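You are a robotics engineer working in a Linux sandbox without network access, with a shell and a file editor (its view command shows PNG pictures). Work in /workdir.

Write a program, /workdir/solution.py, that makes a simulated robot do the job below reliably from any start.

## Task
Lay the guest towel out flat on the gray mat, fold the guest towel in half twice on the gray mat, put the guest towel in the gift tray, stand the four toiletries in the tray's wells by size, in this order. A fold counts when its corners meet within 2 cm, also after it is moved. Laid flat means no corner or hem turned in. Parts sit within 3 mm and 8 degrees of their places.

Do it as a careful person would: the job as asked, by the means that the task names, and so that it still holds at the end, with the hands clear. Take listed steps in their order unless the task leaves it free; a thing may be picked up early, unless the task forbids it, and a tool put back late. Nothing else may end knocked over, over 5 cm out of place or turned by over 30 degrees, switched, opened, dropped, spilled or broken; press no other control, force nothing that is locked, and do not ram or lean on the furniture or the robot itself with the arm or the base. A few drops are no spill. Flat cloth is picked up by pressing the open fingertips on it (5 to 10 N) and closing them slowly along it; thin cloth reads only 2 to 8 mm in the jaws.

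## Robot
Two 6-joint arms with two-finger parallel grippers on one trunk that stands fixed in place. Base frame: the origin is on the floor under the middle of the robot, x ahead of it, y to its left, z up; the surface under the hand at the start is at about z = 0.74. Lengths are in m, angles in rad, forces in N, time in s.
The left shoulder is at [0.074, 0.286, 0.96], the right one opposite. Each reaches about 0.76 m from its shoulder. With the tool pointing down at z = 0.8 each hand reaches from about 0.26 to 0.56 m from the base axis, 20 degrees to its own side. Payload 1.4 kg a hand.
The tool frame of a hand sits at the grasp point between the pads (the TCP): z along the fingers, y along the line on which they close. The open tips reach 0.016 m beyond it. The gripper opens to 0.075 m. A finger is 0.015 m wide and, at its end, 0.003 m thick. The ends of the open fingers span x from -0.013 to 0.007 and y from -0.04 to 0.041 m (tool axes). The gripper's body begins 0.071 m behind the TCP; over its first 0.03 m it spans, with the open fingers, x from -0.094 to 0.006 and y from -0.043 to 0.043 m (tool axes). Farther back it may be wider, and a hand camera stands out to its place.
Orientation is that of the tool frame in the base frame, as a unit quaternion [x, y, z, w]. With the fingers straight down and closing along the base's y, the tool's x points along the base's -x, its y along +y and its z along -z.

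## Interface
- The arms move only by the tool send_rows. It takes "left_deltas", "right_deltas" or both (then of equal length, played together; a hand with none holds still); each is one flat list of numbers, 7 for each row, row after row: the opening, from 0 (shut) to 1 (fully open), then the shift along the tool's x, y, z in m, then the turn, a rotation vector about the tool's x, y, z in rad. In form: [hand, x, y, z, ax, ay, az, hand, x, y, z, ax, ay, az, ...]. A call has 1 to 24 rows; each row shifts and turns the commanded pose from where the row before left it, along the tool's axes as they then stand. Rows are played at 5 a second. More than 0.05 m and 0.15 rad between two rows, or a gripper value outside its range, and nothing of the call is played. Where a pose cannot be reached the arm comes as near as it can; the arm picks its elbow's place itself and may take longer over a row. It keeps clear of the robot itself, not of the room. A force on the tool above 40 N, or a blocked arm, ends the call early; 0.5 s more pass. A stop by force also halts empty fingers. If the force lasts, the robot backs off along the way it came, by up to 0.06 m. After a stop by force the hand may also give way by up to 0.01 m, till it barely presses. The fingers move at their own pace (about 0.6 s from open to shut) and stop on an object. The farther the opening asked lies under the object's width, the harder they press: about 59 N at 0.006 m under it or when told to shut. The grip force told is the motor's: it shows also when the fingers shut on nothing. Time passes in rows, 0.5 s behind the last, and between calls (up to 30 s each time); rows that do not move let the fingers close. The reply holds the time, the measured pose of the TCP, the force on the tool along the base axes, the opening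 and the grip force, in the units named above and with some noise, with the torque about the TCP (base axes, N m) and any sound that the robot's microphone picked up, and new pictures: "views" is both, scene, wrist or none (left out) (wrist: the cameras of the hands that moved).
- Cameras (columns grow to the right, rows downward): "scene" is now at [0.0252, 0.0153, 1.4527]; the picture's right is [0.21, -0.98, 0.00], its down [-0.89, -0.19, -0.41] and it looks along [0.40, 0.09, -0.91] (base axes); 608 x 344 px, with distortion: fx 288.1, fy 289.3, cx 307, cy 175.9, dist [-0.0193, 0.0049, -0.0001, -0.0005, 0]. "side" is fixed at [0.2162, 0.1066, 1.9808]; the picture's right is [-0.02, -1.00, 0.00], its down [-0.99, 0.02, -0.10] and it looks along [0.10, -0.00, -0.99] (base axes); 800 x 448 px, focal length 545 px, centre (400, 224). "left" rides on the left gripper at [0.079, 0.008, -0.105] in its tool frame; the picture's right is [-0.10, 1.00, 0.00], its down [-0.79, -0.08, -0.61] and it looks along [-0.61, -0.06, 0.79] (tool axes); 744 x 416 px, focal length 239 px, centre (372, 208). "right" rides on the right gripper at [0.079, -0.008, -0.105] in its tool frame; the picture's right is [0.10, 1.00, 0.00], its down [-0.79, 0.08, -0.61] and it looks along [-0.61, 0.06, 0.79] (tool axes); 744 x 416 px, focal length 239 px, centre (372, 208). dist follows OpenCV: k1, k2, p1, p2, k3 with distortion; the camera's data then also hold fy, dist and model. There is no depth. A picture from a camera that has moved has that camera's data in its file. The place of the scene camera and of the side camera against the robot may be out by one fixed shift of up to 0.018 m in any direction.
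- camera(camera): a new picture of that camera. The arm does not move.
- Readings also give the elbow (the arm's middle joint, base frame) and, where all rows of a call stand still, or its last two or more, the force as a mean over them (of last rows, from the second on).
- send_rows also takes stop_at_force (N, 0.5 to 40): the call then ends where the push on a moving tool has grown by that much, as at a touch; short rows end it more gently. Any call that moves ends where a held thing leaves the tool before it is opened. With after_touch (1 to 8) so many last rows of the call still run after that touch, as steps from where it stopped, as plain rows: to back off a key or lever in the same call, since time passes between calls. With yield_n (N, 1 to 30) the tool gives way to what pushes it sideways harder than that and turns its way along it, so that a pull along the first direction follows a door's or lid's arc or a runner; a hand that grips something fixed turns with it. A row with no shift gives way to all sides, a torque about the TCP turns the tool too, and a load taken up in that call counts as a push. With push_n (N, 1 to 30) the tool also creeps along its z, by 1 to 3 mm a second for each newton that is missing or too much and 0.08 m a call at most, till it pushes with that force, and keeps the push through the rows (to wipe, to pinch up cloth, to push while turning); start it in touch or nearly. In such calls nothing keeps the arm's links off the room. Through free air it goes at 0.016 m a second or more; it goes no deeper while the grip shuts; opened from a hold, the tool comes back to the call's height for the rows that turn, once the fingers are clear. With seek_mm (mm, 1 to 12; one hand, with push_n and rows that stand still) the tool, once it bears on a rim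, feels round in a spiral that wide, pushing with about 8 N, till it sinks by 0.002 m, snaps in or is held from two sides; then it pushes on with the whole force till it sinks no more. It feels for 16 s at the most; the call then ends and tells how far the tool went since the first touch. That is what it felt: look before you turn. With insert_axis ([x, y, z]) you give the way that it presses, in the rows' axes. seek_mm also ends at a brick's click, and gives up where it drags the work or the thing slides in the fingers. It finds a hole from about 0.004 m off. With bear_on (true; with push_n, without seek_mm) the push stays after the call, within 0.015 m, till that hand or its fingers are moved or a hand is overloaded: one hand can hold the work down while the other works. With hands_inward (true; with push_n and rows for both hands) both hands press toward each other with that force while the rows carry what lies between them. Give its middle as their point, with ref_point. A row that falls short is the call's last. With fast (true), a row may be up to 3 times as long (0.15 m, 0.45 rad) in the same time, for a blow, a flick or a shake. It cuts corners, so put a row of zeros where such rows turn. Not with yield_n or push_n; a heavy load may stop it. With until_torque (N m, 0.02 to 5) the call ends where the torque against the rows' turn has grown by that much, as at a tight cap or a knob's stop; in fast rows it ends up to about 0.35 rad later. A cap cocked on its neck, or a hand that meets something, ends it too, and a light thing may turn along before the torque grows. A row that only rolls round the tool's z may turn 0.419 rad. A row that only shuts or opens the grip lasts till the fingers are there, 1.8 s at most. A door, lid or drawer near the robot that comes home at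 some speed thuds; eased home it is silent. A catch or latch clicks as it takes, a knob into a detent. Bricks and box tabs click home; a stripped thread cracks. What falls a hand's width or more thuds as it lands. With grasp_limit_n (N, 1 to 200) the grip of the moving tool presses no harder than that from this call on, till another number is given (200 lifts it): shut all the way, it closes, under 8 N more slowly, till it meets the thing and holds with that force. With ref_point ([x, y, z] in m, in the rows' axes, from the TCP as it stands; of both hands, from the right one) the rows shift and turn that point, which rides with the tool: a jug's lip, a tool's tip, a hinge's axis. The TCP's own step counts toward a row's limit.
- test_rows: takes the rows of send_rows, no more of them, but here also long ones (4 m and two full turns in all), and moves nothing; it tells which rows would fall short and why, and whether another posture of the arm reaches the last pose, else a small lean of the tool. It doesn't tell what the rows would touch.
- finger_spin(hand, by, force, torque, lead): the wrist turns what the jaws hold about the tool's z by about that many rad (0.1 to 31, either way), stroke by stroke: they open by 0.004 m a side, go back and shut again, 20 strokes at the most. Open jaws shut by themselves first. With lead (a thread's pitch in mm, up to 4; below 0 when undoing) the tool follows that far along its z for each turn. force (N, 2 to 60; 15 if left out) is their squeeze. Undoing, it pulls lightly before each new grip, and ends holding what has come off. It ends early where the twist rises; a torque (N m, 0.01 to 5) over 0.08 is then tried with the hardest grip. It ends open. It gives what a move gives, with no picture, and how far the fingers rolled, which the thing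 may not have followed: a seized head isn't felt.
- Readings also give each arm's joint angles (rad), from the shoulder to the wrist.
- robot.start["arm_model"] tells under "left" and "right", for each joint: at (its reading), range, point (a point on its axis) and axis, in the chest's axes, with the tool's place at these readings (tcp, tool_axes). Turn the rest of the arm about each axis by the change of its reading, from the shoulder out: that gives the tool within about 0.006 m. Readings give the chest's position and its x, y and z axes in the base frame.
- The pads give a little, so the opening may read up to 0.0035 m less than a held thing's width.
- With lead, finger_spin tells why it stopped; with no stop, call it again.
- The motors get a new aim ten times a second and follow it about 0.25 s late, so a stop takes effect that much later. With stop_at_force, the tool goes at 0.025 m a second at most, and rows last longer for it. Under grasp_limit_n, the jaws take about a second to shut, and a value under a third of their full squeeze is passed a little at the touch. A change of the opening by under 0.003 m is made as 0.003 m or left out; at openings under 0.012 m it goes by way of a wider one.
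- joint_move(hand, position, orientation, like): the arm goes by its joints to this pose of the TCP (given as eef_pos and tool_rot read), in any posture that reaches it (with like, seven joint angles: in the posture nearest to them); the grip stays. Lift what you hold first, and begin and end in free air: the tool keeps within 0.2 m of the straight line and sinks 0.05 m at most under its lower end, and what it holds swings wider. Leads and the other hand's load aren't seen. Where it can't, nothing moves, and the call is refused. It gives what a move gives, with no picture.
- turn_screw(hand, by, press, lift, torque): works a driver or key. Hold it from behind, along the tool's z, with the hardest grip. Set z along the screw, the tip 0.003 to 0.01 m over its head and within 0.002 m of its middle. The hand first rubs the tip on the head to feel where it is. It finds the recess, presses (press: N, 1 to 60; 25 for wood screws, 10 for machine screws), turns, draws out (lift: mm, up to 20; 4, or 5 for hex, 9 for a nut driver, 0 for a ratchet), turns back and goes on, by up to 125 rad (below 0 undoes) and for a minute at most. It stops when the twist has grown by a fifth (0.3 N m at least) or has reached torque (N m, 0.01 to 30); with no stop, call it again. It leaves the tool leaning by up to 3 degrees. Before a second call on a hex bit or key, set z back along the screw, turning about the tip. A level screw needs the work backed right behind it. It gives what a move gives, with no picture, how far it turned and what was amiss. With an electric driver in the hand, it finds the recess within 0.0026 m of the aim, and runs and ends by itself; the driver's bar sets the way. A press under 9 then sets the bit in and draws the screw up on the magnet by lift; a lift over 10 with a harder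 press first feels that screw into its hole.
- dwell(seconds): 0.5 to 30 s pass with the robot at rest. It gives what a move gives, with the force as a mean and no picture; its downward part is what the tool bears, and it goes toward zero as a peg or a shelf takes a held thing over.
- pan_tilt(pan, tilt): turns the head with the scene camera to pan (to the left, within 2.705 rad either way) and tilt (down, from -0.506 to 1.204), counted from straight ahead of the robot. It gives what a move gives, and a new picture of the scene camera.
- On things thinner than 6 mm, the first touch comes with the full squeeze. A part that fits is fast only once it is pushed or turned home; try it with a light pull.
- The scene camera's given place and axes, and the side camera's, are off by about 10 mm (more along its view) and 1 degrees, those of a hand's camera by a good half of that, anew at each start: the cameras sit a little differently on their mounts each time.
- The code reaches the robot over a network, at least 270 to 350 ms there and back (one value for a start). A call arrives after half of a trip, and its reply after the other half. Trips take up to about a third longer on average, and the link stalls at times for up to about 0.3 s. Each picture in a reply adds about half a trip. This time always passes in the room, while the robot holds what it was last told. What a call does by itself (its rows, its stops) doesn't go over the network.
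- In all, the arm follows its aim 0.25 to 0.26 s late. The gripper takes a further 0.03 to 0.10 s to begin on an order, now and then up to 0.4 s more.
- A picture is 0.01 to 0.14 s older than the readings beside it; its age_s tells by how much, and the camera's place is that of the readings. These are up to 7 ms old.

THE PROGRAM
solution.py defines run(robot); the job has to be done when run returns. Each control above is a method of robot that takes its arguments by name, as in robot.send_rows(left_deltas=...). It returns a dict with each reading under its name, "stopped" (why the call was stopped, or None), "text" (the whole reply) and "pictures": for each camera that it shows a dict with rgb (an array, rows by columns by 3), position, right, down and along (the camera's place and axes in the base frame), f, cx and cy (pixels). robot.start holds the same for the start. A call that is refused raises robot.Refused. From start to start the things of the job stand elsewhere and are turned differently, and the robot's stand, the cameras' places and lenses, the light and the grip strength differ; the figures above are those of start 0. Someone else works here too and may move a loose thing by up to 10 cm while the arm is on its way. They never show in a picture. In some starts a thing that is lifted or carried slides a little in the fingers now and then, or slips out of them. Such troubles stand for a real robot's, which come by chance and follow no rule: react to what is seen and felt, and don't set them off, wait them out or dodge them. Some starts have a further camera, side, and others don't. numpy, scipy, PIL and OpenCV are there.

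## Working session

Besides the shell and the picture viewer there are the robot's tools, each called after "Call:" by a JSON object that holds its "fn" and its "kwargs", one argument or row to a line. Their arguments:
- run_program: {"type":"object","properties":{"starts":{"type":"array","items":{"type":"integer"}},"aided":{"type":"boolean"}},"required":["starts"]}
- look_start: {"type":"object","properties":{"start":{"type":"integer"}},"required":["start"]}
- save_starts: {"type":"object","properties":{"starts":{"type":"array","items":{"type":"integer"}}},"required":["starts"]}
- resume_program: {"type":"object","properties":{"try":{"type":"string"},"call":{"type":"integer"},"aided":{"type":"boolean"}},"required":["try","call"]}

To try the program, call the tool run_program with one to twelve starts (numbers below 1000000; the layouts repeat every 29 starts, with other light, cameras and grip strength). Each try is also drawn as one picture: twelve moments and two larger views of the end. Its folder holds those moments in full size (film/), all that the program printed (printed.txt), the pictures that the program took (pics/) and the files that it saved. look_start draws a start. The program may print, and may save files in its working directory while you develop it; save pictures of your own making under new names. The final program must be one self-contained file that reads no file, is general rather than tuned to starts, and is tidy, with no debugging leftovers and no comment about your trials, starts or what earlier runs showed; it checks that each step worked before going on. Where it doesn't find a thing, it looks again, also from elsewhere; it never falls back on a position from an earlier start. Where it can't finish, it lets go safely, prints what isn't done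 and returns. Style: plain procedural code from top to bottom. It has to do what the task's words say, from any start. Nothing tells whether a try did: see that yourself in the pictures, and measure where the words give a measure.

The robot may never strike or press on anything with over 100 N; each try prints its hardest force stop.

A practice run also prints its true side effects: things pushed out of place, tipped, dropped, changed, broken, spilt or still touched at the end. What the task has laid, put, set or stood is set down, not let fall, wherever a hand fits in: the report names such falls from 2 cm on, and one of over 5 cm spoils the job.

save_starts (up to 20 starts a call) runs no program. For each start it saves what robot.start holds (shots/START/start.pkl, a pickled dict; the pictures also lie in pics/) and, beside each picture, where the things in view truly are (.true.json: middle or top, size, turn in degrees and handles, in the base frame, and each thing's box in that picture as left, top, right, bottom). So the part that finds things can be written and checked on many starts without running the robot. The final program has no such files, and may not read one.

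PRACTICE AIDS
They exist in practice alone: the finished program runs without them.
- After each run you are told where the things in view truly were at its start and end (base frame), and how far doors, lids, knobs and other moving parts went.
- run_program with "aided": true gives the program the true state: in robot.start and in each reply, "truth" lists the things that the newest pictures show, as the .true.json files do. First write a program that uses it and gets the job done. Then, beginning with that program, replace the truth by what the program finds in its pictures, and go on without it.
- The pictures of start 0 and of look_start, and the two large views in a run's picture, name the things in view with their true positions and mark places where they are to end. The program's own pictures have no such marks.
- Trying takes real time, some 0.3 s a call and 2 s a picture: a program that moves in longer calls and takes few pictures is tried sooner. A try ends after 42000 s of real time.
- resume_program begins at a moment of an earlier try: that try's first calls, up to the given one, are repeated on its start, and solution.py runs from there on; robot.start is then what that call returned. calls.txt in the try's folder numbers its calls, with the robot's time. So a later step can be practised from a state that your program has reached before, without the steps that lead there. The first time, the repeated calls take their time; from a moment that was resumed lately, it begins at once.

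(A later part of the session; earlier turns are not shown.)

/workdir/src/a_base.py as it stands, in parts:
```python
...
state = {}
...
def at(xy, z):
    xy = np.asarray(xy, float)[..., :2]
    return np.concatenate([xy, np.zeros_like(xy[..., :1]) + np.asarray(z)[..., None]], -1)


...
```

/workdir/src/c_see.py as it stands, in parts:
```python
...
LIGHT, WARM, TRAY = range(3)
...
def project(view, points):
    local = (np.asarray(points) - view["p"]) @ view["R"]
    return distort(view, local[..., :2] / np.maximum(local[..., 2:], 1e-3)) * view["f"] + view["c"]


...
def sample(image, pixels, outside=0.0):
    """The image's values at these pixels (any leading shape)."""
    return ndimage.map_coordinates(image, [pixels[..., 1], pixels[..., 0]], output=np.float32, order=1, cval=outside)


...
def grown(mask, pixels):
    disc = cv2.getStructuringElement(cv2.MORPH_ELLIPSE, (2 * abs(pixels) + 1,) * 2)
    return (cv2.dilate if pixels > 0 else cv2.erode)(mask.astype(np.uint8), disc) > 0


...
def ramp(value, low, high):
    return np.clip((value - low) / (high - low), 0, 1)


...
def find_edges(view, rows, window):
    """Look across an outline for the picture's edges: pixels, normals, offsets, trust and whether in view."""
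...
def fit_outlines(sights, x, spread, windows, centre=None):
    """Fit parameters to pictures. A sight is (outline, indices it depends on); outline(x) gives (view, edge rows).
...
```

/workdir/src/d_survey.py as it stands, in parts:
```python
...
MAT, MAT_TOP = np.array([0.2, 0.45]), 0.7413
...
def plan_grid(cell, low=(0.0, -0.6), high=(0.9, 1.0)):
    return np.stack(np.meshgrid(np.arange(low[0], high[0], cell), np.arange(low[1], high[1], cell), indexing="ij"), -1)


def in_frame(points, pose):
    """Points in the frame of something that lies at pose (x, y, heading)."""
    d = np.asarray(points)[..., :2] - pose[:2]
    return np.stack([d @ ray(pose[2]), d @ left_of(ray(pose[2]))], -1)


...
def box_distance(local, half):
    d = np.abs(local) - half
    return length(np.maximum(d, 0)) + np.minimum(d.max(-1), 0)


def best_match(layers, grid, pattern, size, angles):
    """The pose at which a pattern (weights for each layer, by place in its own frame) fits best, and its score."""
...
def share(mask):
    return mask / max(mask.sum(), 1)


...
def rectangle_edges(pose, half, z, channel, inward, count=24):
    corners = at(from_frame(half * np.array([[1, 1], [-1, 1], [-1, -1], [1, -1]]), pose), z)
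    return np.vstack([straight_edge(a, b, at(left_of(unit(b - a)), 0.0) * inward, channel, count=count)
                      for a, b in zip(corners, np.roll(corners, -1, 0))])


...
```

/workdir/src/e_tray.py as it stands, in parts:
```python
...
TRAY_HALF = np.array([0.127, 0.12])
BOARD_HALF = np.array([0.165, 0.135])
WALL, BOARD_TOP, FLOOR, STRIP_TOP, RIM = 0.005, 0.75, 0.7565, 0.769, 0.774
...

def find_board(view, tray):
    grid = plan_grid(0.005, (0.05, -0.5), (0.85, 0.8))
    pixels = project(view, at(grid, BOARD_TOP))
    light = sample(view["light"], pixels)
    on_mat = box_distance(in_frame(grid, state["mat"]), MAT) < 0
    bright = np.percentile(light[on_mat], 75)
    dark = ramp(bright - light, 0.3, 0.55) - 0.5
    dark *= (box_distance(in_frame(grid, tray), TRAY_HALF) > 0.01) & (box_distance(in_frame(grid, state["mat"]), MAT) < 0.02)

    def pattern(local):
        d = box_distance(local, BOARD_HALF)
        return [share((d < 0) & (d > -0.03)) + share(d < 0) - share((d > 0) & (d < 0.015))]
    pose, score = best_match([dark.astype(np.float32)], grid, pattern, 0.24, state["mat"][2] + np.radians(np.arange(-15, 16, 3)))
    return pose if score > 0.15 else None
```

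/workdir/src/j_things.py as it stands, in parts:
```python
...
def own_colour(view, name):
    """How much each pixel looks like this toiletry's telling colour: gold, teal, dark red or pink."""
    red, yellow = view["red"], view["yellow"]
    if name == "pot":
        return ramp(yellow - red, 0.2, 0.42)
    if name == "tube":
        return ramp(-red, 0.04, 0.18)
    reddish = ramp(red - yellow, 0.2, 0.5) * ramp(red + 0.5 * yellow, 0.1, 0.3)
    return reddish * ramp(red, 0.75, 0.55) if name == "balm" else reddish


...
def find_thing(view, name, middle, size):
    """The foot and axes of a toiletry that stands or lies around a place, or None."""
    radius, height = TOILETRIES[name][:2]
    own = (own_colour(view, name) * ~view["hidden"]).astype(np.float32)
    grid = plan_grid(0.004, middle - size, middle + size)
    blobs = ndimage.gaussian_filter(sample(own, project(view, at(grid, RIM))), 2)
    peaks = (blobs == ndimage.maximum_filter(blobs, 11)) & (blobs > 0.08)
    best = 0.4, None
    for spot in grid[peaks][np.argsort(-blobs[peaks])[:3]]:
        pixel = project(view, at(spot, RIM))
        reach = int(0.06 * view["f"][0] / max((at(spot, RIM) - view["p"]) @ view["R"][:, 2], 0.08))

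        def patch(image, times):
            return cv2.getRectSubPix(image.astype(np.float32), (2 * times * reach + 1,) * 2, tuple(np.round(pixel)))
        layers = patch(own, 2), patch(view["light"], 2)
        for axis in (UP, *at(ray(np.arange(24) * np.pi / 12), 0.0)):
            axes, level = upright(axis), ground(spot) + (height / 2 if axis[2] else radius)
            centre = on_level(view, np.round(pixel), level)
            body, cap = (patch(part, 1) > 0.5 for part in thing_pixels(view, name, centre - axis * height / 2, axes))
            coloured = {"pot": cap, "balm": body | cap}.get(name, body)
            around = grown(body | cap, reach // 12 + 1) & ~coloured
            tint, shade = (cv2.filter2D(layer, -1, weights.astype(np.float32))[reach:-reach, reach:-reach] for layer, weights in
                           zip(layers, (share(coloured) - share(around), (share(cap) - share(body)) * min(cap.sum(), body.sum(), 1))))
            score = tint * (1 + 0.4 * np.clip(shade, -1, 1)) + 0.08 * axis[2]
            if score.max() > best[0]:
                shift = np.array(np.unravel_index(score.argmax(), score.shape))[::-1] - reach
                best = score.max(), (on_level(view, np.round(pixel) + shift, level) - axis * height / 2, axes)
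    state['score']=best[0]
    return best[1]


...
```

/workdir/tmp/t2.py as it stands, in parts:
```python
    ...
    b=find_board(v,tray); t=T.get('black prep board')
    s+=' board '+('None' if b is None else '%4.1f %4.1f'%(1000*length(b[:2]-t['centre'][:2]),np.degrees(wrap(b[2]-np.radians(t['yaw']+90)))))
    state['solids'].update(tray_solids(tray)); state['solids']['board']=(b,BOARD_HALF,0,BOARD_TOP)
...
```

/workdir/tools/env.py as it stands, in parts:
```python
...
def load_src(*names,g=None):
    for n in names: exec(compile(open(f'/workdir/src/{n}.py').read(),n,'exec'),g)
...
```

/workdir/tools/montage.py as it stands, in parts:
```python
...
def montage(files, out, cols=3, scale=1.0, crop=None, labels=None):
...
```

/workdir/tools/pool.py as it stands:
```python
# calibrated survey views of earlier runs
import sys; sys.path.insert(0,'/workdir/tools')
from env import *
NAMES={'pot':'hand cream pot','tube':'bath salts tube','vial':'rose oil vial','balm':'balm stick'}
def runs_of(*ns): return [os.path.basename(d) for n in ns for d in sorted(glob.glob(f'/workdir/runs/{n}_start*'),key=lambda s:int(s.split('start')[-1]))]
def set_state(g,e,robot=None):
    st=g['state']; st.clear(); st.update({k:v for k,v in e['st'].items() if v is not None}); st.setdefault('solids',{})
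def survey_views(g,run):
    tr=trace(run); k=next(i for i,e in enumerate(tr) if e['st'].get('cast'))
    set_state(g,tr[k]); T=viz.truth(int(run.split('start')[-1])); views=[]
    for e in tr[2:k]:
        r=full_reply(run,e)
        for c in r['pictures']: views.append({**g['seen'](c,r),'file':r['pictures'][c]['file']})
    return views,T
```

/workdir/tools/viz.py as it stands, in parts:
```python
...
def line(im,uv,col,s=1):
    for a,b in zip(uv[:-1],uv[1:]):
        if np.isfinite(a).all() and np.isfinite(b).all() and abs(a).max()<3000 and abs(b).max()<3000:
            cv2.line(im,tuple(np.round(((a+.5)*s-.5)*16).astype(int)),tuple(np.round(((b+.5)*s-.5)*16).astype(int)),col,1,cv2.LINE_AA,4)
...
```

View /workdir/tmp/m.png

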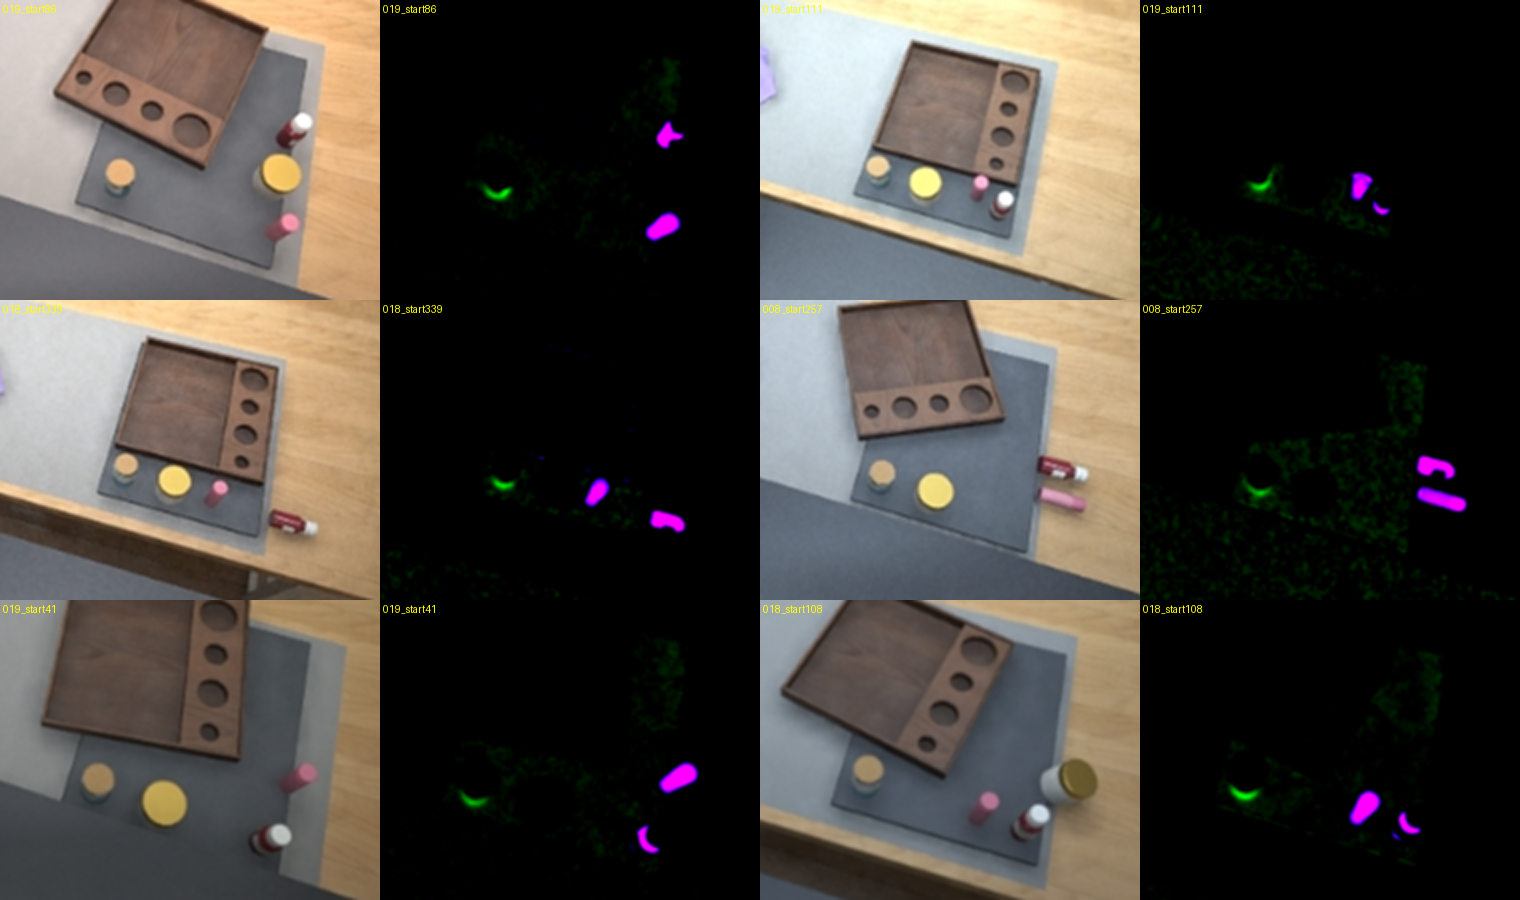

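```bash
cd /workdir; python3 - <<'E'
s=open('src/j_things.py').read()
a=s.index('            coloured = {"pot": cap'); b=s.index('            if score.max() > best[0]:')
s=s[:a]+'''            coloured = {"pot": cap, "balm": body | cap}.get(name, body)
            contrast = (share(cap) - share(body)) * min(cap.sum(), body.sum(), 1)
            inside, around, shade = (cv2.filter2D(layer, -1, weights.astype(np.float32))[reach:-reach, reach:-reach]
                                     for layer, weights in zip(layers, (coloured, grown(body | cap, reach // 3), contrast)))
            fits = inside / (0.3 * coloured.sum() + 0.7 * around + 1)
            score = fits * (1 + 0.4 * np.clip(shade, -1, 1)) * (1 + 0.15 * axis[2])
'''+s[b:]
s=s.replace('layers = patch(own, 2), patch(view["light"], 2)','layers = [patch(image, 2) for image in (own, own, view["light"])]')
s=s.replace('''    reddish = ramp(red - yellow, 0.2, 0.5) * ramp(red + 0.5 * yellow, 0.1, 0.3)''','''    reddish = ramp(red - yellow, 0.18, 0.42) * ramp(red + 0.5 * yellow, 0.08, 0.24)''')
s=s.replace('(blobs > 0.08)','(blobs > 0.05)').replace('ramp(-red, 0.04, 0.18)','ramp(-red, 0.06, 0.18)')
open('src/j_things.py','w').write(s)
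s=open('src/e_tray.py').read()
a=s.index('def find_board')
s=s[:a]+'''def find_board(view, tray):
    """The dark board that tray and toiletries stand on; the robot's plate may hide its near side."""
    grid = plan_grid(0.005, (0.0, -0.5), (0.85, 0.8))
    light = sample(view["light"], project(view, at(grid, BOARD_TOP)))
    off_mat = box_distance(in_frame(grid, state["mat"]), MAT)
    dark = ramp(np.percentile(light[off_mat < 0], 75) - light, 0.3, 0.55) - 0.5
    dark *= (box_distance(in_frame(grid, tray), TRAY_HALF) > 0.012) & (off_mat < 0.02) & (grid[..., 0] > 0.2)

    def pattern(local):
        d = box_distance(local, BOARD_HALF)
        return [share((d < 0) & (d > -0.03)) + share(d < 0) - share((d > 0) & (d < 0.015))]
    pose, score = best_match([dark.astype(np.float32)], grid, pattern, 0.24, state["mat"][2] + np.radians(np.arange(-15, 16, 3)))
    clear = {**view, "hidden": view["maps"][TRAY] > 0.5}
    sight = (lambda x: (clear, rectangle_edges(x, BOARD_HALF, BOARD_TOP, LIGHT, -1, 40)), range(3))
    return fit_outlines([sight], pose, (0.02, 0.02, 0.05), (6, 4, 3))[0] if score > 0.1 else None
'''
open('src/e_tray.py','w').write(s)
E
sed -i "s/'%4.1f %4.1f'%(1000\*length(b\[:2\]-t\['centre'\]\[:2\]),/'%4.0f %4.0f %4.1f'%(*1000*(b[:2]-t['centre'][:2]),/" tmp/t2.py; python3 tmp/t2.py 2>&1 | tail -40 | cut -c1-4,23-
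```

```text
12 0board   10   -2  0.2 | pot 1.37  7.6 | tube 0.72  6.5 | balm 1.27  3.8 | vial 1.12  2.9 1.2s
28 0board  -19   16  1.8 | pot 1.19  8.5 | tube 0.87  3.4 | balm 1.24  7.4 | vial 1.36 11.5 1.2s
24 0board    6   10 -0.9 | pot 1.21  3.0 | tube 0.84  6.6 | balm 1.23  5.7 | vial 0.88  2.4 1.1s
 2 0board    4  -15  0.0 | pot 1.27  2.3 | tube 0.77  3.1 | balm 1.26  4.4 | vial 0.98  3.9 1.1s
 4 0board    5  -15  0.1 | pot 1.13  3.9 | tube 0.84  1.9 | balm 1.24  4.7 | vial 0.92  3.3 1.0s
17 0board   -9  -17  0.5 | pot 1.18  3.4 | tube 0.64  8.3 | balm 1.22  4.8 | vial 1.39  4.6 1.0s
 6 0board    4   11 -0.3 | pot 1.23  3.2 | tube 0.82  4.0 | balm 1.27  3.9 | vial 1.42  6.4 1.1s
 9 0board   26   -7 -0.1 | pot 1.28  4.4 | tube 0.80  3.2 | balm 1.23  3.9 | vial 1.13  3.5 1.1s
14 0board  -11  -11 -0.4 | pot 1.23  1.8 | tube 0.74  4.8 | balm 1.20  4.9 | vial 0.83  1.1 1.1s
19 0board    5   -5 -0.5 | pot 1.16  3.1 | tube 0.74  7.8 | balm 1.20  2.0 | vial 0.92  4.8 0.8s
22 0board    8   -9 -0.5 | pot 1.17  4.6 | tube 1.13  4.7 | balm 1.28  4.2 | vial 1.00  5.5 0.9s
21 0board    4  -11  0.0 | pot 0.95 12.8 true18 | tube 0.75  6.1 | balm 1.21  1.2 | vial 0.92  2.2 0.9s
13 0board    2   -2  0.1 | pot 1.26  2.9 | tube 0.70  4.0 | balm 1.22  3.6 | vial 1.22  3.1 LY-90 true91 0.9s
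 5 0board    6    4 -0.3 | pot 1.23  5.3 | tube 0.86  4.1 | balm 1.24  4.7 | vial 1.03  3.5 0.9s
 8 0board    3    3 -0.2 | pot 1.32  1.4 | tube 0.79  3.4 | balm 1.30  1.2 | vial 1.07  3.5 1.0s
20 0board    5  -12  0.3 | pot 1.19  3.7 | tube 0.81  5.4 | balm 1.25  2.4 | vial 1.06  2.7 LY-90 true90 0.9s
11 0board    2   -7 -0.1 | pot 1.15  1.8 | tube 0.82  7.6 | balm 1.26  1.6 | vial 0.99  3.5 0.9s
26 0board  -16  -10  0.7 | pot 1.22  7.3 | tube 1.09  4.1 | balm 1.22  6.2 | vial 0.93  6.5 0.8s
10 0board    2   -3  0.3 | pot 1.25  4.5 | tube 1.18  5.2 | balm 1.22  3.5 | vial 1.03  6.4 0.9s
23 0board   27  -13 -1.5 | pot 1.25  6.4 | tube 0.70  7.8 | balm 1.18  6.2 | vial 1.01  5.8 0.9s
 3 0board   -0   -9 -0.2 | pot 1.23  3.7 | tube 0.76  8.3 | balm 1.19  5.4 | vial 1.11  6.9 0.9s
16 0board    4   15  0.7 | pot 1.18  1.1 | tube 0.66  5.1 | balm 1.24  3.5 | vial 1.01  3.5 0.9s
18 0board    3   -7  0.0 | pot 1.23  2.0 | tube 0.72  5.5 | balm 1.22  0.7 | vial 1.01  2.2 1.2s
27 0board    7    1  0.0 | pot 1.19  4.2 | tube 0.75  7.8 | balm 1.20  2.7 | vial 0.86  1.8 0.9s
 0 0board    4  -16 -0.3 | pot 1.28  1.8 | tube 1.21  3.1 | balm 1.31  2.0 | vial 1.22  3.8 1.2s
 1 0board    2  -15  0.3 | pot 0.81 20.9 true23 | tube 0.79  4.8 | balm 1.15  3.0 | vial 0.96  4.9 1.0s
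15 0board    6    4 -0.1 | pot 1.21  3.4 | tube 0.89  6.6 | balm 1.21  5.6 | vial 0.90  6.1 0.7s
25 0board    5   -2 -0.4 | pot 1.24  4.3 | tube 0.70  3.8 | balm 0.93  4.1 LY90 true90 | vial 1.06  3.7 LY-75 true90 0.8s
[7]
```

```bash
cd /workdir; cat > tmp/t4.py <<'E'
import sys,time; sys.path.insert(0,'/workdir/tools')
from pool import *
g={}; load_src('a_base','b_move','c_see','d_survey','e_tray','j_things',g=g); globals().update({k:v for k,v in g.items() if not k.startswith('__')})
for run in runs_of('019'):
    views,T=survey_views(g,run); v=views[-1]; t=T['black prep board']
    clear={**v,'hidden':v['maps'][TRAY]>0.5}
    x,c=fit_outlines([(lambda x:(clear,rectangle_edges(x[:3],x[3:],BOARD_TOP,LIGHT,-1,40)),range(5))],[*t['centre'][:2],np.radians(t['yaw']+90),.165,.135],(0.02,0.02,0.05,.02,.02),(8,6,4,3))
    print(t['size'],t['centre'],t['yaw'],(x[:2]-t['centre'][:2]).round(4),x[3:].round(4),c, in_frame(np.array(t['centre']),state['mat']).round(3))
E
python3 tmp/t4.py
```

```text
[0.27, 0.33, 0.01] [0.339, -0.074, 0.745] -90.0 [ 0.0135 -0.0069] [0.1515 0.1297] [[104.      14.3294]] [ 0.017 -0.267]
[0.27, 0.33, 0.01] [0.369, -0.043, 0.745] -92.0 [-0.0097  0.0078] [0.1747 0.1272] [[104.      34.6216]] [-0.    -0.279]
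[0.27, 0.33, 0.01] [0.407, 0.052, 0.745] -90.0 [ 0.0176 -0.0007] [0.1473 0.1255] [[53.     16.9767]] [-0.012 -0.29 ]
[0.27, 0.33, 0.01] [0.413, -0.033, 0.745] -93.0 [0.0025 0.0005] [0.1626 0.1199] [[60.     10.1112]] [-0.008 -0.273]
[0.27, 0.33, 0.01] [0.361, -0.06, 0.745] -90.0 [ 0.0023 -0.0046] [0.1626 0.1233] [[97.     22.5643]] [-0.01 -0.3 ]
[0.27, 0.33, 0.01] [0.454, -0.058, 0.745] -90.0 [ 0.016  -0.0153] [0.1493 0.1325] [[88.     14.5165]] [-0.013 -0.294]
[0.27, 0.33, 0.01] [0.461, -0.06, 0.745] -90.0 [ 0.0021 -0.0012] [0.1629 0.1206] [[60.     18.0977]] [-0.01  -0.299]
[0.27, 0.33, 0.01] [0.361, -0.11, 0.745] -90.0 [-0.0059 -0.0116] [0.1709 0.1293] [[91.     21.6669]] [-0.01  -0.302]
[0.27, 0.33, 0.01] [0.411, -0.01, 0.745] -90.0 [ 0.0192 -0.0118] [0.1457 0.135 ] [[85.    16.634]] [-0.008 -0.299]
[0.27, 0.33, 0.01] [0.454, -0.042, 0.745] -89.0 [ 0.017 -0.008] [0.1483 0.1279] [[74.     19.6645]] [-0.014 -0.281]
[0.27, 0.33, 0.01] [0.418, -0.154, 0.745] -89.0 [ 0.0228 -0.0105] [0.1426 0.1417] [[106.      12.8298]] [ 0.    -0.289]
[0.27, 0.33, 0.01] [0.461, -0.06, 0.745] -90.0 [ 0.0019 -0.0129] [0.163  0.1321] [[106.      10.9121]] [-0.009 -0.299]
```

```bash
cd /workdir; cat > tmp/t4.py <<'E'
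import sys,time; sys.path.insert(0,'/workdir/tools')
from pool import *
g={}; load_src('a_base','b_move','c_see','d_survey','e_tray','j_things',g=g); globals().update({k:v for k,v in g.items() if not k.startswith('__')})
ims=[]
for run in ['019_start86','019_start111','019_start341']:
    views,T=survey_views(g,run); v=views[-1]; t=T['black prep board']
    rows=rectangle_edges(np.array([*t['centre'][:2],np.radians(t['yaw']+90)]),BOARD_HALF,BOARD_TOP,LIGHT,-1,40)
    im=cv2.resize(v['rgb'],None,fx=2.5,fy=2.5,interpolation=cv2.INTER_CUBIC); p,n,*_=find_edges(v,rows,3)
    for pp,nn in zip(p,n): cv2.line(im,tuple(((pp+.5)*2.5).astype(int)),tuple(((pp+.5+nn*2)*2.5).astype(int)),(0,255,0),1)
    ims.append(cv2.getRectSubPix(im,(500,450),tuple(map(float,project(v,np.array(t['centre']))*2.5))))
montage(ims,'tmp/m.png',3)
E
python3 tmp/t4.py
```

```text
(no output)
```

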